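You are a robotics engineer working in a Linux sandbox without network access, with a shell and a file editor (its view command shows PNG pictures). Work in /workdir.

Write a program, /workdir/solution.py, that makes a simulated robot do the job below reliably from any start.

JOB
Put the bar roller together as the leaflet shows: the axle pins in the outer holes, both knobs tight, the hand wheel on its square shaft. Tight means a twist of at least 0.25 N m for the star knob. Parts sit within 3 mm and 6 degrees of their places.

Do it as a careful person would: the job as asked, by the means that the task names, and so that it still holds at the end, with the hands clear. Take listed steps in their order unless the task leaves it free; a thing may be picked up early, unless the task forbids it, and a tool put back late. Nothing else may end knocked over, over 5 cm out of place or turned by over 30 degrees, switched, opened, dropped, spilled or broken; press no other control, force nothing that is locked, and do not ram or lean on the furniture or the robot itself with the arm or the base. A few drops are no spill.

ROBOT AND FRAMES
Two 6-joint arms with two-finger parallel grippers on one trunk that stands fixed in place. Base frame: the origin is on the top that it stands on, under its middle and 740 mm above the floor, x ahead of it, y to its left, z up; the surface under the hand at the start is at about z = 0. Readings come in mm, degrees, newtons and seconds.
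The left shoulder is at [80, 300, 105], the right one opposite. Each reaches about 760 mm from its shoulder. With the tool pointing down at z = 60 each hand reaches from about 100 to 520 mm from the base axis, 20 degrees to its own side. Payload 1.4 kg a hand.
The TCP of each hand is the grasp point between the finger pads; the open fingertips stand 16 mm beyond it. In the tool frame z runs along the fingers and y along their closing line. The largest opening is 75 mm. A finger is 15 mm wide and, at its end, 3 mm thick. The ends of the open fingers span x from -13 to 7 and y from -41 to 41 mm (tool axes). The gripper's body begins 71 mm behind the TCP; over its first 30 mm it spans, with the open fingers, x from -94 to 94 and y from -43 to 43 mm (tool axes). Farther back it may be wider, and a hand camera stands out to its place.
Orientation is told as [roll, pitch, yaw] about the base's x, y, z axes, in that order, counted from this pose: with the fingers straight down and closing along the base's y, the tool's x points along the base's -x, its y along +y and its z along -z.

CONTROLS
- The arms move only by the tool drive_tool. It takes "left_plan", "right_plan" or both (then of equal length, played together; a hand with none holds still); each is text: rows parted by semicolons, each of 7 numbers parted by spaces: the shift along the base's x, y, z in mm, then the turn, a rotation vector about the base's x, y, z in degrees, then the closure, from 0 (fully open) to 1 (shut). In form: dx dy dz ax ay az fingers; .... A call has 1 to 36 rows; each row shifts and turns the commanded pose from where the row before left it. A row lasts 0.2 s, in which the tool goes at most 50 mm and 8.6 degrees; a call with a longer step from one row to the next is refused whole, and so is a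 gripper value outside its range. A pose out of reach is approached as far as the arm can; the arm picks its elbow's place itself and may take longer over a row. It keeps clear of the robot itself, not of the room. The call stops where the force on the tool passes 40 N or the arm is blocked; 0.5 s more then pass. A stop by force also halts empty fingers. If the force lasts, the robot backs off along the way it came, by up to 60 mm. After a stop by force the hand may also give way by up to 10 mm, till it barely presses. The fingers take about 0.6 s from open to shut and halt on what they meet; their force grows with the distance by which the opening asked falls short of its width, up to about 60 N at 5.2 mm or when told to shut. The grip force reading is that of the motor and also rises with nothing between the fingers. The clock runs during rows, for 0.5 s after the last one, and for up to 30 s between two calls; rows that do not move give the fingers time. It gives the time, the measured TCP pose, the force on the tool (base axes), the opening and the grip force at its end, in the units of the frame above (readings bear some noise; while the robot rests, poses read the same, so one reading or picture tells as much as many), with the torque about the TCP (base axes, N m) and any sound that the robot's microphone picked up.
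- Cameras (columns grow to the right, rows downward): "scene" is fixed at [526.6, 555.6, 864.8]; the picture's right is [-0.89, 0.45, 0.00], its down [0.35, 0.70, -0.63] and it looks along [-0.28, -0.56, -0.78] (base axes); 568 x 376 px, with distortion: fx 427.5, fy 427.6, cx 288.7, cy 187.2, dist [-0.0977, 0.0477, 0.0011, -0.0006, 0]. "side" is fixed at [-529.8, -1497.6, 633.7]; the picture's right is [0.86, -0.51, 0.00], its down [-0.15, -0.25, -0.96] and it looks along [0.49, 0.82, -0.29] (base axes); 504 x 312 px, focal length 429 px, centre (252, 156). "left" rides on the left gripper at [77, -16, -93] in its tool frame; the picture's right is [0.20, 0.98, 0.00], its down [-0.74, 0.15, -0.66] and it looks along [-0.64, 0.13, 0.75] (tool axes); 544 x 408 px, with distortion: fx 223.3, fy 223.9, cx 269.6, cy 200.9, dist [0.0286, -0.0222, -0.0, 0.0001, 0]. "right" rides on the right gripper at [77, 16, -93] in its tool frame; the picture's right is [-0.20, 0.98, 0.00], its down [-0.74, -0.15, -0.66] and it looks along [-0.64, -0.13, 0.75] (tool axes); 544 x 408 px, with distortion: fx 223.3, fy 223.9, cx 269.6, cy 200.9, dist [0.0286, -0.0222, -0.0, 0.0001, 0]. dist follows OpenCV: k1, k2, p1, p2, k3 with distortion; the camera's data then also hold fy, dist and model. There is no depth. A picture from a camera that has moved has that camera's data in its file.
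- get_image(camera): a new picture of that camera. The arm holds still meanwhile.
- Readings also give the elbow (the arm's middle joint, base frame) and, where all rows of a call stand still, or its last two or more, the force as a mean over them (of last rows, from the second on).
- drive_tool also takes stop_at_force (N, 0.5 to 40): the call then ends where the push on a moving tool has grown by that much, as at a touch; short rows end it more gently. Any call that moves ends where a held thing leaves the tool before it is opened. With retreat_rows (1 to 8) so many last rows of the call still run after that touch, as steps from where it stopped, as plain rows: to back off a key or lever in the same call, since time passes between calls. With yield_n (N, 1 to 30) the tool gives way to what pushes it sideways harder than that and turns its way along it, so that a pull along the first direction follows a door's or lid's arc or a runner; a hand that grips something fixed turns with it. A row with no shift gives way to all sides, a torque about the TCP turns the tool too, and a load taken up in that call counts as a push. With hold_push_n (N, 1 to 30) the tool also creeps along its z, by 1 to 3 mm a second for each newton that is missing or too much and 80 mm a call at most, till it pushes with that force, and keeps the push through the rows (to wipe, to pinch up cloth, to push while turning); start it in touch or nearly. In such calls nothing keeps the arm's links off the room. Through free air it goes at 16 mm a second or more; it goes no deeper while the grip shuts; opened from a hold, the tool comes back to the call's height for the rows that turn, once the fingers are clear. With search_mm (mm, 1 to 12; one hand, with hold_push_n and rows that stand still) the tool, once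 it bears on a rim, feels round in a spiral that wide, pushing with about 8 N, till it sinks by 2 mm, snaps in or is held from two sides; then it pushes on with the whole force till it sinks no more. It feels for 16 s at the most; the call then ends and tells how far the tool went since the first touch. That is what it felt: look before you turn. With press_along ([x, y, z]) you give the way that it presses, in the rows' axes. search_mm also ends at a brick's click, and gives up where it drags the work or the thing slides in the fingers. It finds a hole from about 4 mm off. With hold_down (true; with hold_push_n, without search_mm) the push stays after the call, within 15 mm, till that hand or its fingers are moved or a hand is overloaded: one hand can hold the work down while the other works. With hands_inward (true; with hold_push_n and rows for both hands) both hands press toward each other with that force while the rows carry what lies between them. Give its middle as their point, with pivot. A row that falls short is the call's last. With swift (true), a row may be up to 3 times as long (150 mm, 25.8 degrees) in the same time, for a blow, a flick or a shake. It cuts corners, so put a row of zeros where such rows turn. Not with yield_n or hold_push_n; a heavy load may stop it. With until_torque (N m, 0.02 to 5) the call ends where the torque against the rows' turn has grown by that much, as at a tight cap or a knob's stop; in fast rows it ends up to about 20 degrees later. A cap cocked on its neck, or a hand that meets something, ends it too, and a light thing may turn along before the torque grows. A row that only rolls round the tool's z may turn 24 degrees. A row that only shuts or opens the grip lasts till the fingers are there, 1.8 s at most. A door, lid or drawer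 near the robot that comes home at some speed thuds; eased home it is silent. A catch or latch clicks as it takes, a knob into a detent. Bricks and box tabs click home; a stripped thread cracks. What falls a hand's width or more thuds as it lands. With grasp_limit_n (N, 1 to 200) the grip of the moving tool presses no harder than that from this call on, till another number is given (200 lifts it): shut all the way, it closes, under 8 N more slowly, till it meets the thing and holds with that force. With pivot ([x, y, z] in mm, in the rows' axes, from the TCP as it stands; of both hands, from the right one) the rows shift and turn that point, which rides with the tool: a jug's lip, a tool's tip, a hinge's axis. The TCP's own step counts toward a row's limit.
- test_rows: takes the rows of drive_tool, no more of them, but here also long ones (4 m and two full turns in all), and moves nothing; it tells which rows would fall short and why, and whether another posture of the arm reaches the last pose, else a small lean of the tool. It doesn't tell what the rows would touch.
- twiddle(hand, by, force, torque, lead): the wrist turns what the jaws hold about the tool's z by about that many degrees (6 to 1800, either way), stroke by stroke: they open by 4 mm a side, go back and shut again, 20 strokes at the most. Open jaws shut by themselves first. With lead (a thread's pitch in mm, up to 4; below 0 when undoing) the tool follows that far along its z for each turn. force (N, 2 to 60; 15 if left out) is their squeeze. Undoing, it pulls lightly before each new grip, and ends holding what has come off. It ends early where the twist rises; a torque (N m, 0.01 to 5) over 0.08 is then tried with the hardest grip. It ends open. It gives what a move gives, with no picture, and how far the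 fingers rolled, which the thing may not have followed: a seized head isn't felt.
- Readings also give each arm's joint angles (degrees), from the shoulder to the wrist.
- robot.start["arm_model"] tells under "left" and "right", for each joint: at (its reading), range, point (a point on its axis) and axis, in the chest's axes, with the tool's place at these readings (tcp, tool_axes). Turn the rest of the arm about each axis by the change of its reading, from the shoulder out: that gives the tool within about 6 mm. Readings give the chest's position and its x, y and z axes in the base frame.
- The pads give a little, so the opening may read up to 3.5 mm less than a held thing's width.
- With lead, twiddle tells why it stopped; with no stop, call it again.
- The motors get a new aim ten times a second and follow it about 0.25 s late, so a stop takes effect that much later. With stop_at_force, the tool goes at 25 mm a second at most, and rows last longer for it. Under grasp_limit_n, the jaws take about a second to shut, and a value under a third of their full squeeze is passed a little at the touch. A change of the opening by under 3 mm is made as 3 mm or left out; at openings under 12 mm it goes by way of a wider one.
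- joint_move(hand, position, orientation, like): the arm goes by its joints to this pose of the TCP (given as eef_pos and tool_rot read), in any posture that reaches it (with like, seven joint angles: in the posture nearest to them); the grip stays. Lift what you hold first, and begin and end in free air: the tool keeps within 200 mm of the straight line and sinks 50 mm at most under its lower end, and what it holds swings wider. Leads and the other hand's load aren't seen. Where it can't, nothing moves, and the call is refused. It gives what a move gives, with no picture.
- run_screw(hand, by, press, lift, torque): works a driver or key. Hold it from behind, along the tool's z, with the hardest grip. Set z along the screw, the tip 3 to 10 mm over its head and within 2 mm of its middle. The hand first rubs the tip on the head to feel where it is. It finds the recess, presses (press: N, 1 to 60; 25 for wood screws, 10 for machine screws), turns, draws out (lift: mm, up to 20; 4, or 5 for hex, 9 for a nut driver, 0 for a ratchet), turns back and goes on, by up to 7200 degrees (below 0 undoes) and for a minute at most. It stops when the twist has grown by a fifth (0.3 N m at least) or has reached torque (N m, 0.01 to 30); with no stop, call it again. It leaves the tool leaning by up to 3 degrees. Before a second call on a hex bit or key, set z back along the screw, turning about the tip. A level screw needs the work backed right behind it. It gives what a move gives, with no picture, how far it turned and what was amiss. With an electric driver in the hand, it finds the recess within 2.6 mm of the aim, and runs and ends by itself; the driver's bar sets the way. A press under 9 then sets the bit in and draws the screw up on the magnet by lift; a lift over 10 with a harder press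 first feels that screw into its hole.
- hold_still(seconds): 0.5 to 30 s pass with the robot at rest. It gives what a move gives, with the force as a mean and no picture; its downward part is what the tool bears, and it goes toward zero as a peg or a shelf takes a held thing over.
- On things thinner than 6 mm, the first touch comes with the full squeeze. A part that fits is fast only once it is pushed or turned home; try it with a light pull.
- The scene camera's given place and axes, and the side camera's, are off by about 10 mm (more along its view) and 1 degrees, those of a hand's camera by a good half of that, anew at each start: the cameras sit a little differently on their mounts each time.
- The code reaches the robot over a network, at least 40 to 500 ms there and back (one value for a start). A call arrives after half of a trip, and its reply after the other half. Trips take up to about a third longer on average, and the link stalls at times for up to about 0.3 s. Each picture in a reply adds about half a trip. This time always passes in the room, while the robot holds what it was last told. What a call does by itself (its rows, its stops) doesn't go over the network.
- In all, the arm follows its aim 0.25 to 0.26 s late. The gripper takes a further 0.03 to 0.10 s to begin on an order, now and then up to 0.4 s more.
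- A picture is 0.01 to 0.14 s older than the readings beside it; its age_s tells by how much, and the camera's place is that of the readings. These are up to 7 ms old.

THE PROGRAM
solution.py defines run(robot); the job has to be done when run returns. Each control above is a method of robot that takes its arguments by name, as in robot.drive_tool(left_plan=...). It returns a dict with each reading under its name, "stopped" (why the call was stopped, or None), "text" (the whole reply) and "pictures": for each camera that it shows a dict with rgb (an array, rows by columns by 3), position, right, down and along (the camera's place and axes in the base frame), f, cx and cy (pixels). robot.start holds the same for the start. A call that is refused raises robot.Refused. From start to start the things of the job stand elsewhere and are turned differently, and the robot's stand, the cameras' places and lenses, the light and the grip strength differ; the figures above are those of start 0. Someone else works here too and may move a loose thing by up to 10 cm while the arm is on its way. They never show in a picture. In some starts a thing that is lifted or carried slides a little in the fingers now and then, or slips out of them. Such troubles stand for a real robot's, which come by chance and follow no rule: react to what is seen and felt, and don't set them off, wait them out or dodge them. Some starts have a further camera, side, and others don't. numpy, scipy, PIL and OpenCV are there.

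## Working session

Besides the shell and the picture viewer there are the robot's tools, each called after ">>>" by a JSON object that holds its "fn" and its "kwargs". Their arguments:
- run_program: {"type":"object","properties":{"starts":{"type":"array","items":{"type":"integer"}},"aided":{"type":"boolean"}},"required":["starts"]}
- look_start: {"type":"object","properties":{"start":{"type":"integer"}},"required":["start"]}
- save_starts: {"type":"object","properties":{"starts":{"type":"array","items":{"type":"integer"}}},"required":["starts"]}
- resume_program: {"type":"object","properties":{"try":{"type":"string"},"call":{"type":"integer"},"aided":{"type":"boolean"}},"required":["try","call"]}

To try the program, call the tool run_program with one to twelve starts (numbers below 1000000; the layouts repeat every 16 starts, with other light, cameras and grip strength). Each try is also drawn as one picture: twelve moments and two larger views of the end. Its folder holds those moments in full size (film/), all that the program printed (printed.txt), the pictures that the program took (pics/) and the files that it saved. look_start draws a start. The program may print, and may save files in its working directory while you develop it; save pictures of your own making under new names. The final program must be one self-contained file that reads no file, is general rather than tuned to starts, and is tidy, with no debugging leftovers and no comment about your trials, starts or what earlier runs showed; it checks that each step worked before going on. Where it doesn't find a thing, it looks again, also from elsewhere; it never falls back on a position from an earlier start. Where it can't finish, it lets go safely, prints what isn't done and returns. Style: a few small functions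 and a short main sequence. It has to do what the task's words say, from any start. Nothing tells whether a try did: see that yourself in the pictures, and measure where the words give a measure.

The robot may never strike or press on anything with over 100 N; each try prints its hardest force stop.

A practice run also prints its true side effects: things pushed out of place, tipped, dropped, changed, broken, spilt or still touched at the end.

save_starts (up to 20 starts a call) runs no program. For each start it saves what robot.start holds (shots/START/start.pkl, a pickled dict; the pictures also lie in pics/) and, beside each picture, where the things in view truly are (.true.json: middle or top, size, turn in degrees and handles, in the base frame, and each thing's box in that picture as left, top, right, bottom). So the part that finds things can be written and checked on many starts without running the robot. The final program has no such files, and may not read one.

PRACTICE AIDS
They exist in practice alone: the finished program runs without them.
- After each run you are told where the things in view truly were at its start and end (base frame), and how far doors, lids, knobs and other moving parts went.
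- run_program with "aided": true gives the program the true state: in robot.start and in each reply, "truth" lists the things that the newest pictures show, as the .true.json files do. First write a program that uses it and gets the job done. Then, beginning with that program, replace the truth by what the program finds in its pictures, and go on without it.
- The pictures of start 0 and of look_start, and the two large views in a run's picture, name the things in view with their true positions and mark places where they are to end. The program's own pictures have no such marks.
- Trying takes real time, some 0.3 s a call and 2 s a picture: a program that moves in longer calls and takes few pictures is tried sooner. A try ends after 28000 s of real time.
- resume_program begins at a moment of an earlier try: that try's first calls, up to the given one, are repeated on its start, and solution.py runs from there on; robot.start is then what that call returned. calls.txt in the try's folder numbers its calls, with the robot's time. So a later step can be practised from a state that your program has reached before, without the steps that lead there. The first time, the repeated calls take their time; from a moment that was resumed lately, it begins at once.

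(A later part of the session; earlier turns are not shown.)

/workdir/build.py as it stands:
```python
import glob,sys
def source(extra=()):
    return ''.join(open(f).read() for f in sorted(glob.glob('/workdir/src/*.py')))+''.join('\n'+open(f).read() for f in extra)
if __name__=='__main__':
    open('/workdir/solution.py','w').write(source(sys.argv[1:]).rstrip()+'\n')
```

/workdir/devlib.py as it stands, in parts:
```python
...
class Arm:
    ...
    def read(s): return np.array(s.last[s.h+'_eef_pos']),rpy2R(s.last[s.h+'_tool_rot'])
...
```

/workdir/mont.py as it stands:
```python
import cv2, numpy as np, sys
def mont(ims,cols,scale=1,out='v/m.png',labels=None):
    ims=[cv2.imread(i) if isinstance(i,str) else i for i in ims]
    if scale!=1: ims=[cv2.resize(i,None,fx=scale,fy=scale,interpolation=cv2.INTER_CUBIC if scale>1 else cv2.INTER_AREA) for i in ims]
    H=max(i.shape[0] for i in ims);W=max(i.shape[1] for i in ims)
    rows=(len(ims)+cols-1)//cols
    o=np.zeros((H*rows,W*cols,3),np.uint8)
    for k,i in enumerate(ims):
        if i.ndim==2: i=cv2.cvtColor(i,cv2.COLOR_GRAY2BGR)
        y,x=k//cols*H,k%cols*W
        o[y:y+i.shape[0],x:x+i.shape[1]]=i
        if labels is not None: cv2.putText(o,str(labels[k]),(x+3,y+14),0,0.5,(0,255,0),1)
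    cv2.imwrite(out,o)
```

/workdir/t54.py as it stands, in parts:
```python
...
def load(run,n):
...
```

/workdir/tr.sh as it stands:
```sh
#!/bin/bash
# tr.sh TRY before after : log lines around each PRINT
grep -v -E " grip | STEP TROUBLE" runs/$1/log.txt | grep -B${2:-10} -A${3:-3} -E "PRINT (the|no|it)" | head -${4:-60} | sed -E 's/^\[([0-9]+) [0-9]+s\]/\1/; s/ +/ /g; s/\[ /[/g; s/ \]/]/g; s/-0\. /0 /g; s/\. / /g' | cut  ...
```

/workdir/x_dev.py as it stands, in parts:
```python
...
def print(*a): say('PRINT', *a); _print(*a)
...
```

```bash
cd /workdir && for s in 61 63 65 66; do echo == $s; ./tr.sh 036_start$s 5 0 8; done; python3 build.py; awk 'length>120{print FILENAME": "FNR}' solution.py; wc -l solution.py; grep -n -i -E "truth|pickle|open\(|start ?[0-9]|debug" solution.py
```

```text
== 61
139 STEP idle roller (0, 66)
142 plan idle roller right 2.4 tilt 10 
143 travel right [56.7 -30.5 140.2 61.1 96.1 41.4] [123.8 -179.9 60.5]
144 idle roller NO 0.01/0.7/-66 [124.4 -180.6 0 0 0 -0.] TRUE 110 -91 z0 t0 y169
145 idle roller NO 0.01/0.7/-66 [124.4 -180.6 0 0 0 -0.] TRUE 110 -91 z0 t0 y169
145 PRINT the idle roller is not where it should be
== 63
398 STEP knob (56, 76)
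401 plan knob right 1.3 tilt 10 
402 travel right [-15.7 -21.2 136.6 55.3 95.4 17.7] [223.3 -341.7 57.9]
403 knob NO 0.02/0.1/-35 [222.3 -341.5 0 0 0 18.] TRUE 258 -424 z0 t0 y15
404 knob NO 0.02/0.1/-35 [222.3 -341.5 0 0 0 18.] TRUE 258 -424 z0 t0 y15
404 PRINT the knob is not where it should be
== 65
40 find pin True [159.2 147.2 5 0 0 -99.] 
45 plan knob right 4.5 tilt 0 RELAY [250 60 0 0 0 75.]
46 travel right [23.3 -31 142.1 67.5 91.8 28.1] [134.5 -244.1 57.8]
47 knob NO 0.04/0.8/-32 [136.7 -244.3 0 0 0 5.2] TRUE 157 -148 z0 t0 y74
48 knob NO 0.04/0.8/-32 [136.7 -244.3 0 0 0 5.2] TRUE 157 -148 z0 t0 y74
48 PRINT the knob is not where it should be
== 66
756 travel right [0 -30 110 80 90 0.] [225.5 -290.3 194.5]
760 plan wheel right 2.5 tilt 20 
761 travel right [10.1 50.4 46.8 66.2 101.6 27.5] [554.9 -210.5 64.]
762 wheel NO 0.12/1.0/-114 [564.7 -211 0 -0.1 0 22.] TRUE 509 -273 z0 t0 y20
763 wheel NO 0.05/0.9/-143 [564.7 -211 0 -0.1 0 22.] TRUE 489 -290 z0 t0 y20
763 PRINT the wheel is not where it should be
1577 solution.py
```

>>> {"fn": "run_program", "kwargs": {"starts": [100,101,102,103,104,105,106,107,108,109,110,111]}}

```text
start 100: the program ran to its end; ended at 1702 s after 939 calls; force stops 0; side effects: none; picture: runs/038_start100/film.png
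truly, at the start (base frame, mm): axle pin middle [191.0, 157.0, 39.0], turned -96.0 degrees; idle roller middle [411.0, 219.0, 15.0], turned 44.0 degrees; axle pin middle [186.0, 112.0, 39.0], turned -96.0 degrees; idle roller middle [200.0, -41.0, 15.0], turned 176.0 degrees; drive roller middle [356.0, 4.0, 51.0], turned -15.0 degrees; cover plate middle [266.0, -465.0, 15.0], turned 94.0 degrees; hand wheel middle [506.0, -495.0, 14.0], turned -146.0 degrees; star knob middle [374.0, -210.0, 11.0], turned -90.0 degrees; star knob middle [139.0, -174.0, 11.0], turned -78.0 degrees; leaflet middle [527.0, -94.0, 133.0], turned -87.0 degrees; axle block middle [184.0, 92.0, 11.0], turned -96.0 degrees
truly, at the end (base frame, mm): axle pin middle [266.0, -246.0, 46.0], turned 107.0 degrees; idle roller middle [265.0, -246.0, 43.0], turned -121.0 degrees; axle pin middle [266.0, -114.0, 46.0], turned -122.0 degrees; idle roller middle [266.0, -114.0, 43.0], turned 147.0 degrees; drive roller middle [318.0, -180.0, 64.0], turned -16.0 degrees; cover plate middle [293.0, -180.0, 75.0], turned -90.0 degrees; hand wheel middle [318.0, -180.0, 108.0], turned -104.0 degrees; star knob middle [322.0, -256.0, 79.0], turned 53.0 degrees; star knob middle [322.0, -104.0, 79.0], turned 146.0 degrees; axle block middle [184.0, 91.0, 11.0], turned -96.0 degrees; leaflet middle [527.0, -94.0, 133.0], turned -87.0 degrees
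The bar roller is put together.

start 101: the program ran to its end; ended at 1623 s after 911 calls; force stops 0; side effects: none; picture: runs/038_start101/film.png
truly, at the start (base frame, mm): axle pin middle [344.0, 382.0, 39.0], turned -123.0 degrees; idle roller middle [163.0, 79.0, 15.0], turned 91.0 degrees; axle pin middle [319.0, 344.0, 39.0], turned -123.0 degrees; idle roller middle [98.0, 119.0, 15.0], turned -164.0 degrees; drive roller middle [263.0, -54.0, 51.0], turned -27.0 degrees; cover plate middle [297.0, -256.0, 15.0], turned 131.0 degrees; hand wheel middle [500.0, -197.0, 14.0], turned -148.0 degrees; star knob middle [101.0, -169.0, 11.0], turned -96.0 degrees; star knob middle [233.0, 115.0, 11.0], turned 106.0 degrees; axle block middle [308.0, 328.0, 11.0], turned -123.0 degrees; leaflet middle [588.0, 231.0, 133.0], turned -93.0 degrees
truly, at the end (base frame, mm): axle pin middle [316.0, -46.0, 46.0], turned -165.0 degrees; idle roller middle [316.0, 86.0, 43.0], turned 108.0 degrees; axle pin middle [316.0, 86.0, 46.0], turned -165.0 degrees; idle roller middle [316.0, -46.0, 43.0], turned 170.0 degrees; drive roller middle [368.0, 20.0, 64.0], turned -14.0 degrees; cover plate middle [343.0, 21.0, 75.0], turned -90.0 degrees; hand wheel middle [368.0, 20.0, 108.0], turned -107.0 degrees; star knob middle [372.0, -56.0, 79.0], turned 97.0 degrees; star knob middle [372.0, 96.0, 79.0], turned -101.0 degrees; axle block middle [308.0, 328.0, 11.0], turned -123.0 degrees; leaflet middle [588.0, 231.0, 133.0], turned -93.0 degrees
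the idle roller slipped out of the fingers
the cover is not where it should be
The bar roller is put together.

start 102: the program ran to its end; ended at 1334 s after 815 calls; force stops 0; side effects: none; picture: runs/038_start102/film.png
truly, at the start (base frame, mm): axle pin middle [219.0, 244.0, 39.0], turned -92.0 degrees; idle roller middle [334.0, 254.0, 15.0], turned 140.0 degrees; axle pin middle [217.0, 199.0, 39.0], turned -92.0 degrees; idle roller middle [243.0, 26.0, 15.0], turned 177.0 degrees; drive roller middle [104.0, 23.0, 51.0], turned 124.0 degrees; cover plate middle [267.0, -340.0, 15.0], turned -61.0 degrees; hand wheel middle [582.0, -230.0, 14.0], turned 11.0 degrees; star knob middle [124.0, -133.0, 11.0], turned 177.0 degrees; star knob middle [252.0, -64.0, 11.0], turned -140.0 degrees; axle block middle [217.0, 179.0, 11.0], turned -92.0 degrees; leaflet middle [607.0, 113.0, 133.0], turned -89.0 degrees
truly, at the end (base frame, mm): axle pin middle [316.0, -146.0, 46.0], turned 150.0 degrees; idle roller middle [315.0, -15.0, 43.0], turned 48.0 degrees; axle pin middle [315.0, -15.0, 46.0], turned -139.0 degrees; idle roller middle [315.0, -146.0, 43.0], turned -124.0 degrees; drive roller middle [368.0, -80.0, 64.0], turned 64.0 degrees; cover plate middle [342.0, -80.0, 75.0], turned -90.0 degrees; hand wheel middle [368.0, -80.0, 108.0], turned 67.0 degrees; star knob middle [372.0, -4.0, 79.0], turned -13.0 degrees; star knob middle [372.0, -156.0, 79.0], turned -144.0 degrees; axle block middle [217.0, 179.0, 11.0], turned -92.0 degrees; leaflet middle [607.0, 113.0, 133.0], turned -89.0 degrees
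The bar roller is put together.

start 103: the program ran to its end; ended at 1445 s after 823 calls; force stops 0; side effects: none; picture: runs/038_start103/film.png
truly, at the start (base frame, mm): axle pin middle [369.0, 337.0, 39.0], turned -97.0 degrees; idle roller middle [256.0, 195.0, 15.0], turned 176.0 degrees; axle pin middle [363.0, 293.0, 39.0], turned -97.0 degrees; idle roller middle [207.0, 104.0, 15.0], turned -82.0 degrees; drive roller middle [147.0, -18.0, 51.0], turned -123.0 degrees; cover plate middle [276.0, -391.0, 15.0], turned 173.0 degrees; hand wheel middle [549.0, -243.0, 14.0], turned 144.0 degrees; star knob middle [214.0, -263.0, 11.0], turned -43.0 degrees; star knob middle [94.0, -95.0, 11.0], turned -112.0 degrees; axle block middle [361.0, 273.0, 11.0], turned -97.0 degrees; leaflet middle [544.0, 95.0, 133.0], turned -94.0 degrees
truly, at the end (base frame, mm): axle pin middle [316.0, -46.0, 46.0], turned -165.0 degrees; idle roller middle [315.0, -46.0, 43.0], turned 145.0 degrees; axle pin middle [316.0, 86.0, 46.0], turned -135.0 degrees; idle roller middle [315.0, 86.0, 43.0], turned -52.0 degrees; drive roller middle [368.0, 20.0, 64.0], turned -82.0 degrees; cover plate middle [343.0, 20.0, 75.0], turned -90.0 degrees; hand wheel middle [368.0, 20.0, 108.0], turned -173.0 degrees; star knob middle [372.0, -56.0, 79.0], turned -106.0 degrees; star knob middle [372.0, 96.0, 79.0], turned 1.0 degrees; axle block middle [360.0, 273.0, 11.0], turned -97.0 degrees; leaflet middle [544.0, 95.0, 133.0], turned -94.0 degrees
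the knob is not where it should be
The bar roller is put together.

start 104: the program ran to its end; ended at 1483 s after 991 calls; force stops 0; side effects: none; picture: runs/038_start104/film.png
truly, at the start (base frame, mm): axle pin middle [317.0, 167.0, 39.0], turned -108.0 degrees; idle roller middle [452.0, 195.0, 15.0], turned 129.0 degrees; axle pin middle [304.0, 124.0, 39.0], turned -108.0 degrees; idle roller middle [73.0, -119.0, 15.0], turned 87.0 degrees; drive roller middle [382.0, 21.0, 22.0], turned 74.0 degrees; cover plate middle [219.0, -442.0, 15.0], turned -6.0 degrees; hand wheel middle [498.0, -422.0, 14.0], turned -44.0 degrees; star knob middle [144.0, -330.0, 11.0], turned 1.0 degrees; star knob middle [231.0, -220.0, 11.0], turned -12.0 degrees; axle block middle [298.0, 105.0, 11.0], turned -108.0 degrees; leaflet middle [556.0, -69.0, 133.0], turned -88.0 degrees
truly, at the end (base frame, mm): axle pin middle [316.0, -246.0, 46.0], turned -76.0 degrees; idle roller middle [315.0, -246.0, 43.0], turned -67.0 degrees; axle pin middle [316.0, -114.0, 46.0], turned -61.0 degrees; idle roller middle [316.0, -114.0, 43.0], turned 72.0 degrees; drive roller middle [368.0, -180.0, 64.0], turned 44.0 degrees; cover plate middle [343.0, -180.0, 75.0], turned -90.0 degrees; hand wheel middle [368.0, -180.0, 108.0], turned -42.0 degrees; star knob middle [372.0, -104.0, 79.0], turned -36.0 degrees; star knob middle [372.0, -256.0, 79.0], turned 124.0 degrees; axle block middle [297.0, 104.0, 11.0], turned -108.0 degrees; leaflet middle [556.0, -69.0, 133.0], turned -88.0 degrees
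The bar roller is put together.

start 105: the program ran to its end; ended at 1487 s after 1003 calls; force stops 0; side effects: none; picture: runs/038_start105/film.png
truly, at the start (base frame, mm): axle pin middle [109.0, 98.0, 39.0], turned -57.0 degrees; idle roller middle [334.0, 68.0, 15.0], turned 155.0 degrees; axle pin middle [134.0, 60.0, 39.0], turned -57.0 degrees; idle roller middle [446.0, -222.0, 15.0], turned 124.0 degrees; drive roller middle [365.0, -23.0, 51.0], turned -70.0 degrees; cover plate middle [371.0, -423.0, 15.0], turned 91.0 degrees; hand wheel middle [582.0, -401.0, 14.0], turned -12.0 degrees; star knob middle [160.0, -345.0, 11.0], turned -163.0 degrees; star knob middle [145.0, -479.0, 11.0], turned -108.0 degrees; axle block middle [145.0, 44.0, 11.0], turned -57.0 degrees; leaflet middle [606.0, -60.0, 133.0], turned -90.0 degrees
truly, at the end (base frame, mm): axle pin middle [316.0, -246.0, 46.0], turned -150.0 degrees; idle roller middle [315.0, -246.0, 43.0], turned 123.0 degrees; axle pin middle [316.0, -114.0, 46.0], turned -91.0 degrees; idle roller middle [315.0, -114.0, 43.0], turned 168.0 degrees; drive roller middle [368.0, -180.0, 64.0], turned -90.0 degrees; cover plate middle [343.0, -180.0, 75.0], turned -90.0 degrees; hand wheel middle [368.0, -180.0, 108.0], turned -89.0 degrees; star knob middle [372.0, -256.0, 79.0], turned 55.0 degrees; star knob middle [372.0, -104.0, 79.0], turned -152.0 degrees; axle block middle [145.0, 44.0, 11.0], turned -57.0 degrees
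the cover is not where it should be
The bar roller is put together.

start 106: the program ran to its end; ended at 1495 s after 867 calls; force stops 0; side effects: none; picture: runs/038_start106/film.png
truly, at the start (base frame, mm): axle pin middle [219.0, 241.0, 39.0], turned -82.0 degrees; idle roller middle [230.0, -77.0, 15.0], turned 9.0 degrees; axle pin middle [225.0, 197.0, 39.0], turned -82.0 degrees; idle roller middle [464.0, 23.0, 15.0], turned 21.0 degrees; drive roller middle [368.0, 140.0, 51.0], turned 36.0 degrees; cover plate middle [230.0, -305.0, 15.0], turned -3.0 degrees; hand wheel middle [474.0, -328.0, 14.0], turned -104.0 degrees; star knob middle [116.0, -17.0, 11.0], turned 73.0 degrees; star knob middle [455.0, -190.0, 11.0], turned -168.0 degrees; axle block middle [228.0, 177.0, 11.0], turned -82.0 degrees; leaflet middle [607.0, 27.0, 133.0], turned -90.0 degrees
truly, at the end (base frame, mm): axle pin middle [316.0, -146.0, 46.0], turned 166.0 degrees; idle roller middle [316.0, -14.0, 43.0], turned 8.0 degrees; axle pin middle [316.0, -14.0, 46.0], turned -74.0 degrees; idle roller middle [316.0, -146.0, 43.0], turned 64.0 degrees; drive roller middle [368.0, -80.0, 64.0], turned 78.0 degrees; cover plate middle [344.0, -79.0, 75.0], turned -90.0 degrees; hand wheel middle [368.0, -80.0, 108.0], turned -11.0 degrees; star knob middle [372.0, -4.0, 79.0], turned -111.0 degrees; star knob middle [372.0, -156.0, 79.0], turned 80.0 degrees; axle block middle [228.0, 177.0, 11.0], turned -82.0 degrees
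The bar roller is put together.

start 107: the program ran to its end; ended at 1325 s after 756 calls; force stops 0; side effects: none; picture: runs/038_start107/film.png
truly, at the start (base frame, mm): axle pin middle [246.0, 244.0, 39.0], turned -114.0 degrees; idle roller middle [457.0, -22.0, 15.0], turned -144.0 degrees; axle pin middle [228.0, 203.0, 39.0], turned -114.0 degrees; idle roller middle [343.0, 126.0, 15.0], turned 176.0 degrees; drive roller middle [182.0, -16.0, 51.0], turned -36.0 degrees; cover plate middle [261.0, -393.0, 15.0], turned -122.0 degrees; hand wheel middle [469.0, -312.0, 14.0], turned 178.0 degrees; star knob middle [467.0, -105.0, 11.0], turned -79.0 degrees; star knob middle [424.0, -198.0, 11.0], turned -151.0 degrees; axle block middle [220.0, 185.0, 11.0], turned -114.0 degrees; leaflet middle [606.0, 40.0, 133.0], turned -90.0 degrees
truly, at the end (base frame, mm): axle pin middle [316.0, -146.0, 46.0], turned -75.0 degrees; idle roller middle [316.0, -147.0, 43.0], turned 159.0 degrees; axle pin middle [316.0, -14.0, 46.0], turned -150.0 degrees; idle roller middle [317.0, -14.0, 43.0], turned 178.0 degrees; drive roller middle [368.0, -80.0, 64.0], turned -52.0 degrees; cover plate middle [343.0, -80.0, 75.0], turned -90.0 degrees; hand wheel middle [368.0, -80.0, 108.0], turned -145.0 degrees; star knob middle [372.0, -4.0, 79.0], turned 48.0 degrees; star knob middle [372.0, -156.0, 79.0], turned 97.0 degrees; axle block middle [220.0, 185.0, 11.0], turned -114.0 degrees
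The bar roller is put together.

start 108: the program ran to its end; ended at 1481 s after 835 calls; force stops 0; side effects: none; picture: runs/038_start108/film.png
truly, at the start (base frame, mm): axle pin middle [276.0, 272.0, 39.0], turned -90.0 degrees; idle roller middle [176.0, 175.0, 15.0], turned 118.0 degrees; axle pin middle [276.0, 227.0, 39.0], turned -90.0 degrees; idle roller middle [215.0, 21.0, 15.0], turned -75.0 degrees; drive roller middle [222.0, -72.0, 51.0], turned 151.0 degrees; cover plate middle [338.0, -325.0, 15.0], turned 88.0 degrees; hand wheel middle [564.0, -305.0, 14.0], turned 162.0 degrees; star knob middle [438.0, -313.0, 11.0], turned -43.0 degrees; axle block middle [277.0, 207.0, 11.0], turned -90.0 degrees; leaflet middle [579.0, 52.0, 133.0], turned -98.0 degrees
truly, at the end (base frame, mm): axle pin middle [316.0, -146.0, 46.0], turned 119.0 degrees; idle roller middle [317.0, -146.0, 43.0], turned -108.0 degrees; axle pin middle [316.0, -14.0, 46.0], turned -120.0 degrees; idle roller middle [315.0, -15.0, 43.0], turned -91.0 degrees; drive roller middle [368.0, -80.0, 64.0], turned 145.0 degrees; cover plate middle [343.0, -80.0, 75.0], turned -90.0 degrees; hand wheel middle [368.0, -80.0, 108.0], turned -121.0 degrees; star knob middle [372.0, -156.0, 79.0], turned 163.0 degrees; star knob middle [372.0, -4.0, 79.0], turned 150.0 degrees; axle block middle [276.0, 207.0, 11.0], turned -89.0 degrees; leaflet middle [579.0, 52.0, 133.0], turned -98.0 degrees
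The bar roller is put together.

start 109: the program ran to its end; ended at 1263 s after 808 calls; force stops 0; side effects: none; picture: runs/038_start109/film.png
truly, at the start (base frame, mm): axle pin middle [219.0, 144.0, 39.0], turned -127.0 degrees; idle roller middle [332.0, 127.0, 15.0], turned 2.0 degrees; axle pin middle [192.0, 109.0, 39.0], turned -127.0 degrees; idle roller middle [132.0, -181.0, 15.0], turned 174.0 degrees; drive roller middle [396.0, 7.0, 51.0], turned -3.0 degrees; cover plate middle [329.0, -459.0, 15.0], turned 75.0 degrees; hand wheel middle [515.0, -411.0, 14.0], turned -165.0 degrees; star knob middle [459.0, -197.0, 11.0], turned 48.0 degrees; star knob middle [214.0, -349.0, 11.0], turned 123.0 degrees; axle block middle [179.0, 93.0, 11.0], turned -127.0 degrees; leaflet middle [604.0, -31.0, 133.0], turned -92.0 degrees
truly, at the end (base frame, mm): axle pin middle [316.0, -246.0, 46.0], turned 75.0 degrees; idle roller middle [315.0, -246.0, 43.0], turned -117.0 degrees; axle pin middle [316.0, -114.0, 46.0], turned -165.0 degrees; idle roller middle [316.0, -115.0, 43.0], turned -156.0 degrees; drive roller middle [368.0, -180.0, 64.0], turned -34.0 degrees; cover plate middle [343.0, -180.0, 75.0], turned -90.0 degrees; hand wheel middle [368.0, -180.0, 108.0], turned -121.0 degrees; star knob middle [372.0, -256.0, 79.0], turned 93.0 degrees; star knob middle [372.0, -104.0, 79.0], turned 64.0 degrees; axle block middle [179.0, 93.0, 11.0], turned -127.0 degrees
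The bar roller is put together.

start 110: the program ran to its end; ended at 1897 s after 1293 calls; force stops 0; side effects: none; picture: runs/038_start110/film.png
truly, at the start (base frame, mm): axle pin middle [285.0, 266.0, 39.0], turned -80.0 degrees; idle roller middle [402.0, 92.0, 15.0], turned -2.0 degrees; axle pin middle [292.0, 222.0, 39.0], turned -80.0 degrees; idle roller middle [109.0, 92.0, 15.0], turned -174.0 degrees; drive roller middle [157.0, -137.0, 51.0], turned 141.0 degrees; cover plate middle [311.0, -363.0, 15.0], turned 111.0 degrees; hand wheel middle [556.0, -301.0, 14.0], turned -70.0 degrees; star knob middle [148.0, -211.0, 11.0], turned -175.0 degrees; star knob middle [459.0, -153.0, 11.0], turned 13.0 degrees; axle block middle [296.0, 202.0, 11.0], turned -80.0 degrees; leaflet middle [600.0, 40.0, 133.0], turned -88.0 degrees
truly, at the end (base frame, mm): axle pin middle [316.0, -146.0, 46.0], turned 150.0 degrees; idle roller middle [316.0, -13.0, 43.0], turned 13.0 degrees; axle pin middle [316.0, -14.0, 46.0], turned -120.0 degrees; idle roller middle [316.0, -146.0, 43.0], turned 152.0 degrees; drive roller middle [368.0, -80.0, 64.0], turned 163.0 degrees; cover plate middle [342.0, -80.0, 75.0], turned -90.0 degrees; hand wheel middle [368.0, -80.0, 108.0], turned -13.0 degrees; star knob middle [372.0, -156.0, 79.0], turned -8.0 degrees; star knob middle [372.0, -4.0, 79.0], turned -65.0 degrees; axle block middle [296.0, 202.0, 11.0], turned -80.0 degrees
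the idle roller is not where it should be
the cover does not go in
The bar roller is put together.

start 111: the program ran to its end; ended at 1372 s after 825 calls; force stops 0; side effects: none; picture: runs/038_start111/film.png
truly, at the start (base frame, mm): axle pin middle [215.0, 136.0, 39.0], turned -124.0 degrees; idle roller middle [454.0, 205.0, 15.0], turned 126.0 degrees; axle pin middle [190.0, 98.0, 39.0], turned -124.0 degrees; idle roller middle [345.0, 15.0, 15.0], turned -144.0 degrees; drive roller middle [168.0, -177.0, 51.0], turned 124.0 degrees; cover plate middle [217.0, -495.0, 15.0], turned 175.0 degrees; hand wheel middle [616.0, -442.0, 14.0], turned -1.0 degrees; star knob middle [224.0, -346.0, 11.0], turned 18.0 degrees; star knob middle [471.0, -292.0, 11.0], turned -32.0 degrees; axle block middle [179.0, 82.0, 11.0], turned -124.0 degrees; leaflet middle [611.0, -39.0, 133.0], turned -89.0 degrees
truly, at the end (base frame, mm): axle pin middle [316.0, -246.0, 46.0], turned -105.0 degrees; idle roller middle [315.0, -246.0, 43.0], turned 65.0 degrees; axle pin middle [316.0, -114.0, 46.0], turned -165.0 degrees; idle roller middle [317.0, -114.0, 43.0], turned -159.0 degrees; drive roller middle [368.0, -180.0, 64.0], turned 112.0 degrees; cover plate middle [342.0, -180.0, 75.0], turned -90.0 degrees; hand wheel middle [368.0, -180.0, 108.0], turned -162.0 degrees; star knob middle [372.0, -104.0, 79.0], turned -81.0 degrees; star knob middle [372.0, -256.0, 79.0], turned 167.0 degrees; axle block middle [178.0, 81.0, 11.0], turned -124.0 degrees
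The bar roller is put together.
```

```bash
cd /workdir && mkdir -p old/src_038 && cp src/* old/src_038/ && cp solution.py old/solution_038.py && ls runs/038_start110 | head -20; ls runs/038_start110/pics | wc -l; tail -5 runs/038_start110/calls.txt | cut -c1-400; grep -c . runs/038_start110/calls.txt; grep -n -i "torque" runs/038_start110/calls.txt | tail -8 | cut -c1-300
```

```text
calls.txt
film
film.png
pics
printed.txt
solution.py
762
1289 1891.0 s get_image
1290 1893.0 s drive_tool
1291 1893.0 s get_image
1292 1896.6 s drive_tool
1293 1897.4 s joint_move
1293
```

View /workdir/runs/038_start110/film.png

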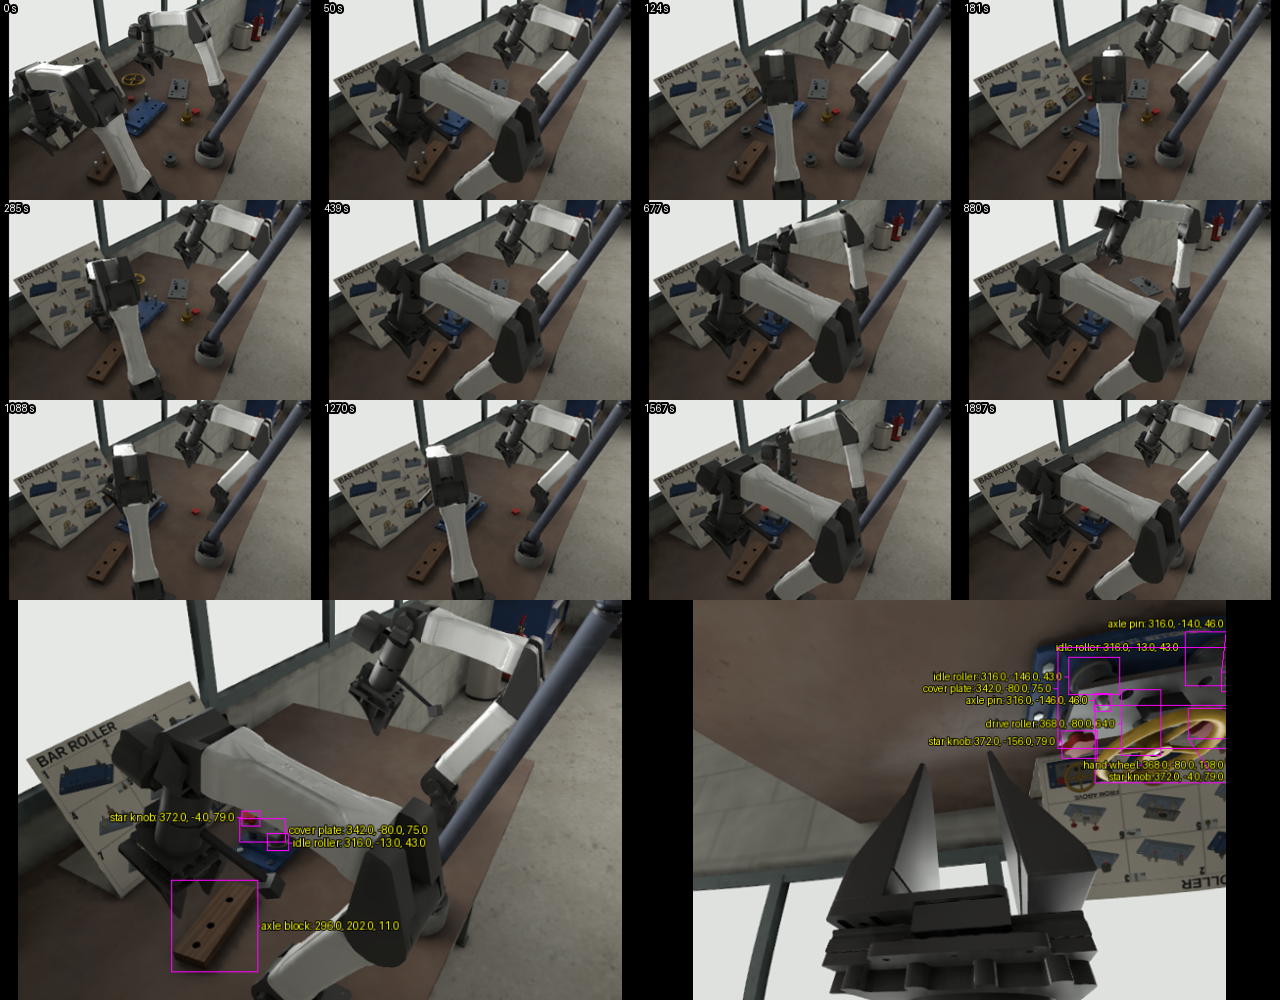

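```bash
cd /workdir && ls runs/038_start110/pics | head -8; python3 - <<'E'
import json,glob,os
fs=sorted(glob.glob('/workdir/runs/038_start110/pics/*.json'),key=lambda f:int(os.path.basename(f).split('_')[0]))
print(len(fs)); print(json.load(open(fs[200])))
calls=[l.split() for l in open('/workdir/runs/038_start110/calls.txt')]
im=[c for c in calls if c[3]=='get_image']; print(len(im))
for k in range(130,260,6): print(k, im[k][:2], os.path.basename(fs[k]), json.load(open(fs[k]))['position'])
E
```

```text
000_left.json
000_left.png
000_right.json
000_right.png
000_scene.json
000_scene.png
000_side.json
000_side.png
381
{'position': [234.7, -67.6, 195.6], 'right': [0.2138, 0.975, 0.0615], 'down': [0.5711, -0.1758, 0.8018], 'along': [0.7926, -0.1363, -0.5943], 'f': 223.3, 'cx': 269.6, 'cy': 200.9, 'fy': 223.9, 'dist': [0.0286, -0.0222, -0.0, 0.0001, 0], 'model': 'radial', 'age_s': 0.037}
377
130 ['388', '498.4'] 412_right.json [295.1, -138.9, 161.8]
136 ['413', '532.1'] 434_right.json [232.3, -376.3, 106.4]
142 ['438', '564.0'] 459_right.json [261.5, 40.0, 104.1]
148 ['459', '591.4'] 488_right.json [71.5, 75.1, 128.3]
154 ['473', '614.1'] 506_right.json [234.8, -65.0, 196.6]
160 ['490', '640.0'] 525_right.json [234.7, -64.5, 195.0]
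166 ['508', '665.3'] 541_right.json [232.9, -65.1, 194.3]
172 ['525', '688.8'] 560_right.json [234.2, -64.0, 195.5]
178 ['541', '711.9'] 577_right.json [236.4, -64.8, 195.5]
184 ['560', '737.7'] 593_right.json [234.5, -67.9, 196.0]
190 ['585', '768.4'] 617_right.json [233.0, -66.1, 195.2]
196 ['609', '795.7'] 642_right.json [233.4, -62.5, 196.1]
202 ['629', '824.6'] 663_right.json [236.5, -63.2, 196.6]
208 ['646', '844.5'] 683_right.json [223.3, -493.2, 98.4]
214 ['658', '858.9'] 700_left.json [188.7, 239.8, 300.7]
220 ['671', '876.0'] 713_right.json [333.2, -214.2, 383.6]
226 ['688', '897.8'] 725_right.json [341.2, -217.0, 326.7]
232 ['713', '928.4'] 743_right.json [221.7, -492.6, 128.1]
238 ['730', '951.8'] 769_right.json [233.6, -66.1, 194.3]
244 ['746', '973.9'] 788_right.json [235.4, -64.8, 193.6]
250 ['759', '993.1'] 804_right.json [234.3, -65.2, 189.6]
256 ['781', '1019.6'] 817_right.json [233.9, -65.8, 160.1]
```

```bash
cd /workdir && python3 - <<'E'
import json,glob,os,cv2
from mont import mont
fs=sorted(glob.glob('/workdir/runs/038_start110/pics/*.json'),key=lambda f:int(os.path.basename(f).split('_')[0]))
for k in list(range(140,166))+list(range(236,260)): print(k, os.path.basename(fs[k]), json.load(open(fs[k]))['position'])
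ks=[154,160,196,238,250,256]
mont([cv2.resize(cv2.imread(fs[k][:-5]+'.png')[40:300,100:440],None,fx=1.8,fy=1.8,interpolation=cv2.INTER_CUBIC) for k in ks],3,labels=ks)
E
```

```text
140 454_right.json [262.1, 40.1, 107.6]
141 456_right.json [261.9, 40.2, 104.5]
142 459_right.json [261.5, 40.0, 104.1]
143 461_right.json [261.8, 39.1, 137.1]
144 469_right.json [67.9, 70.8, 142.0]
145 472_right.json [70.9, 75.7, 137.6]
146 480_right.json [71.0, 76.5, 102.8]
147 486_right.json [71.1, 75.9, 104.3]
148 488_right.json [71.5, 75.1, 128.3]
149 491_right.json [231.2, -66.5, 229.5]
150 496_right.json [234.0, -64.3, 225.0]
151 500_right.json [235.2, -64.9, 218.2]
152 502_right.json [234.7, -65.1, 210.3]
153 504_right.json [234.3, -65.1, 202.4]
154 506_right.json [234.8, -65.0, 196.6]
155 508_right.json [234.2, -65.5, 194.6]
156 510_right.json [234.5, -64.8, 196.3]
157 515_right.json [234.4, -66.1, 194.3]
158 517_right.json [234.6, -65.7, 193.6]
159 519_right.json [235.0, -64.1, 194.8]
160 525_right.json [234.7, -64.5, 195.0]
161 527_right.json [234.6, -64.9, 194.3]
162 529_right.json [236.3, -64.1, 196.8]
163 532_right.json [234.0, -64.7, 194.9]
164 534_right.json [233.7, -64.6, 193.9]
165 537_right.json [232.6, -65.1, 198.6]
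236 765_right.json [233.2, -66.8, 210.0]
237 767_right.json [234.1, -66.4, 201.4]
238 769_right.json [233.6, -66.1, 194.3]
239 771_right.json [233.5, -66.2, 193.4]
240 773_right.json [233.5, -66.5, 195.9]
241 780_right.json [236.0, -65.1, 193.6]
242 782_right.json [235.8, -65.1, 193.3]
243 784_right.json [234.4, -66.2, 197.9]
244 788_right.json [235.4, -64.8, 193.6]
245 790_right.json [235.0, -65.2, 193.2]
246 792_right.json [235.4, -65.4, 197.9]
247 796_right.json [235.6, -64.6, 194.2]
248 798_right.json [235.0, -64.9, 193.6]
249 801_right.json [233.0, -66.0, 197.7]
250 804_right.json [234.3, -65.2, 189.6]
251 806_right.json [234.1, -65.7, 184.2]
252 808_right.json [234.0, -65.5, 176.5]
253 810_right.json [233.5, -65.1, 171.1]
254 812_right.json [233.5, -65.2, 165.9]
255 814_right.json [233.6, -65.1, 160.5]
256 817_right.json [233.9, -65.8, 160.1]
257 819_right.json [234.3, -66.0, 229.3]
258 826_right.json [452.5, -56.8, 130.3]
259 828_right.json [456.2, -54.9, 126.9]
```

View /workdir/v/m.png

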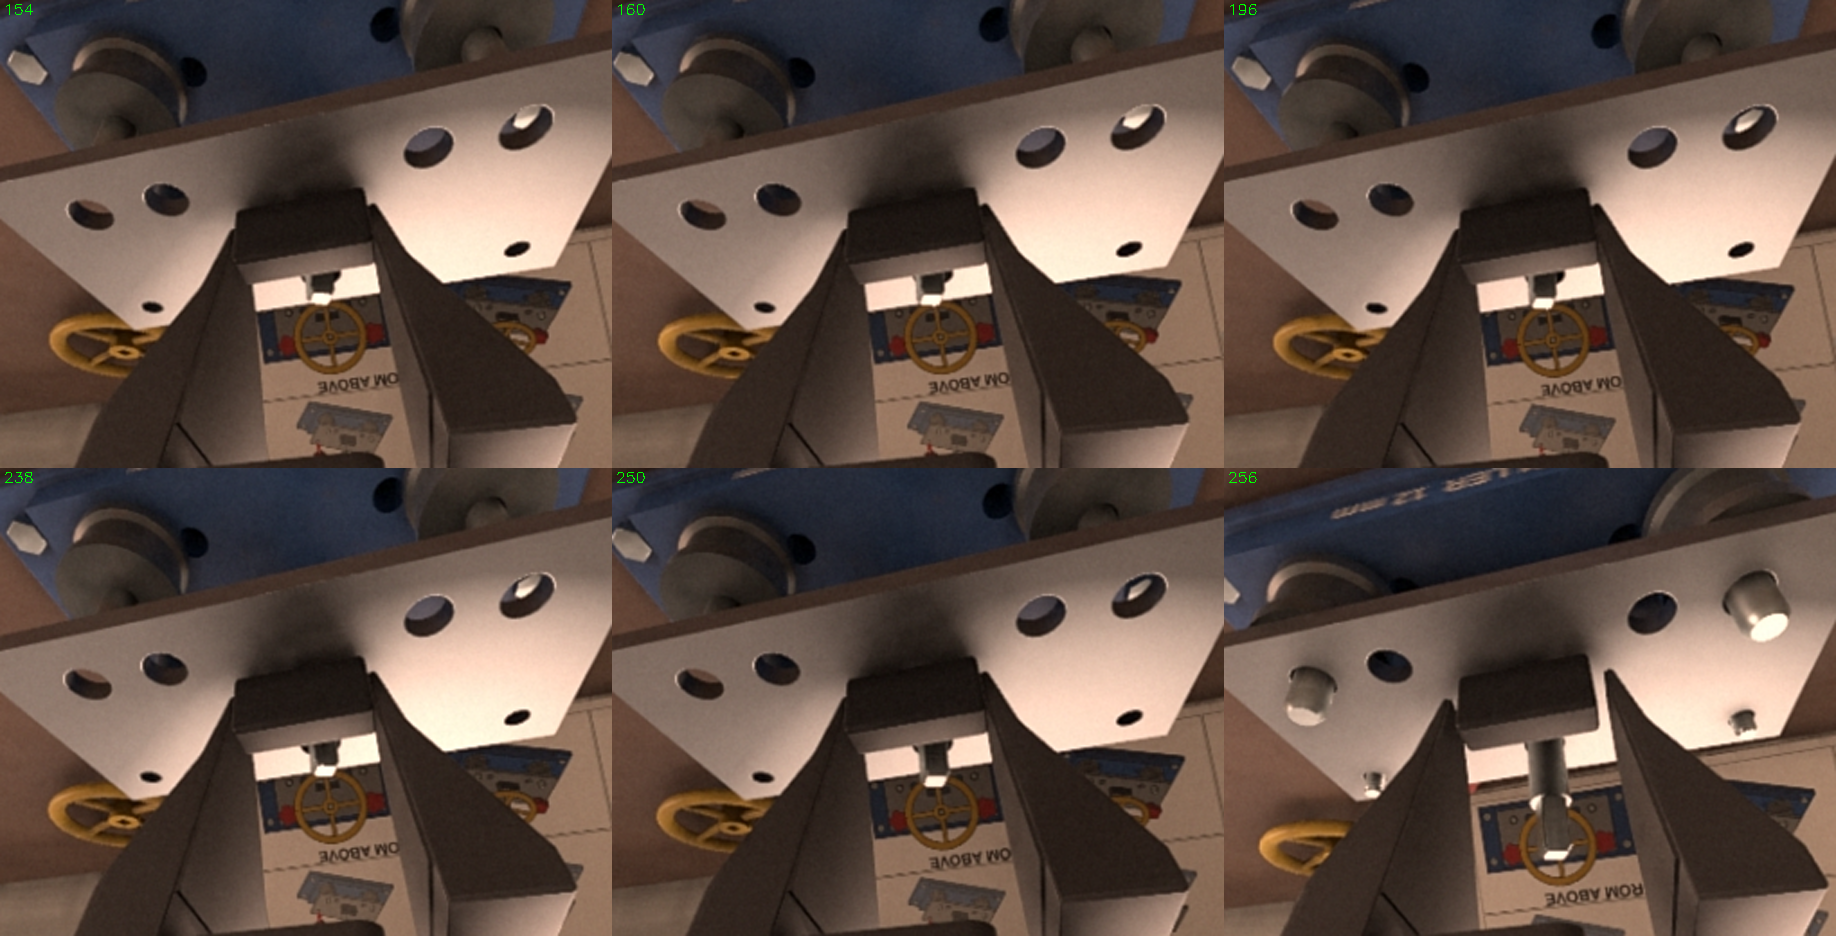

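```bash
cd /workdir && cat > t63.py <<'E'
import glob,re,pickle,numpy as np
for d in sorted(glob.glob('runs/03[06]_start*')):
    L=open(d+'/log.txt').read().split('\n'); out=[]
    steps=[i for i,l in enumerate(L) if 'STEP' in l and 'TROUBLE' not in l]
    for a,b in zip(steps[1:],steps[2:]):
        kind=L[a].split('STEP ')[1].split(' (')[0]
        if kind=='knob': continue
        zs=[float(re.findall(r'-?\d+\.?\d*',l.split('B[')[1])[2]) for l in L[a:b] if ' H[' in l and kind+' ok' in l and abs(float(re.findall(r'-?\d+\.?\d*',l.split('B[')[1])[0]))<60 and abs(float(re.findall(r'-?\d+\.?\d*',l.split('B[')[1])[1]))<70]
        ups=sum(1 for p,q in zip(zs[1:],zs[2:]) if 0.8<q-p<9)
        out.append('%s:%d'%(kind[:3],ups))
    calls=pickle.load(open(d+'/log.pkl','rb'))[2]
    tq=[]
    for i,c in enumerate(calls):
        if c[2].get('until_torque') and c[3]['stopped']:
            h='left' if 'left_plan' in c[2] else 'right'
            tq.append('%.2f'%abs(c[3][h+'_torque'][2]))
    print(d[5:],' '.join(out),'| Tz',' '.join(tq))
E
python3 t63.py
```

```text
030_start21 pin:1 pin:0 idl:0 idl:0 dri:1 cov:0 whe:0 | Tz 0.07 0.06 0.10
030_start32 pin:0 pin:0 idl:0 idl:0 dri:0 cov:0 whe:0 | Tz 0.00 0.04 0.08 0.06 0.15 0.10
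030_start33 pin:0 pin:1 idl:0 idl:0 dri:1 cov:0 whe:0 | Tz 0.04 0.06 0.07 0.18 0.20
030_start34 pin:0 pin:0 idl:0 idl:0 dri:0 cov:0 whe:0 | Tz 0.12 0.12 0.07 0.11 0.01
030_start36 pin:0 pin:0 idl:0 idl:0 dri:2 cov:0 whe:0 | Tz 0.01 0.02 0.19
030_start38 pin:1 pin:0 idl:0 idl:0 dri:0 cov:0 whe:0 | Tz 0.01 0.10 0.11 0.13
030_start39 pin:0 pin:0 idl:1 idl:0 dri:0 cov:4 whe:0 | Tz 0.10 0.02 0.12
030_start40 pin:0 pin:0 idl:1 idl:0 dri:0 cov:1 whe:0 | Tz 0.15 0.02 0.16
030_start42 pin:0 pin:0 idl:0 idl:0 dri:0 cov:5 whe:0 | Tz 0.06 0.10 0.09 0.12 0.12 0.13
030_start43 pin:0 pin:1 idl:0 idl:0 dri:0 cov:1 whe:0 | Tz 0.02 0.11 0.07 0.19 0.11
036_start56 pin:0 pin:0 idl:0 idl:0 dri:1 cov:0 whe:0 | Tz 0.14 0.08 0.14
036_start57 pin:0 pin:0 idl:0 idl:0 dri:0 cov:0 whe:0 | Tz 0.03 0.12 0.02 0.15
036_start58 pin:0 pin:1 idl:1 idl:1 dri:1 cov:0 whe:1 | Tz 0.05 0.02 0.15
036_start59 pin:0 pin:0 idl:0 idl:0 dri:1 cov:0 whe:0 | Tz 0.21 0.09 0.18 0.03
036_start60 pin:0 pin:3 idl:0 idl:0 dri:0 cov:0 whe:20 | Tz 0.07 0.06 0.05
036_start61 pin:0 pin:0 idl:0 idl:0 dri:1 cov:4 whe:0 | Tz 0.10 0.06 0.11 0.15
036_start62 pin:0 pin:0 idl:0 idl:0 dri:0 cov:0 whe:4 | Tz 0.01 0.07 0.13
036_start63 pin:0 pin:0 idl:0 idl:1 dri:0 cov:1 whe:0 | Tz 0.07 0.02 0.14 0.14
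036_start64 pin:0 pin:0 idl:0 idl:0 dri:1 cov:0 whe:0 | Tz 0.05 0.13 0.05 0.09 0.06 0.15 0.15
036_start65 pin:0 pin:1 idl:0 idl:0 dri:0 cov:0 whe:1 | Tz 0.12 0.02 0.07 0.14
036_start66 pin:0 pin:0 idl:0 idl:0 dri:0 cov:0 whe:0 | Tz 0.08 0.07 0.14 0.15
036_start67 pin:2 pin:0 idl:1 idl:0 dri:0 cov:0 whe:0 | Tz 0.06 0.03 0.11
```

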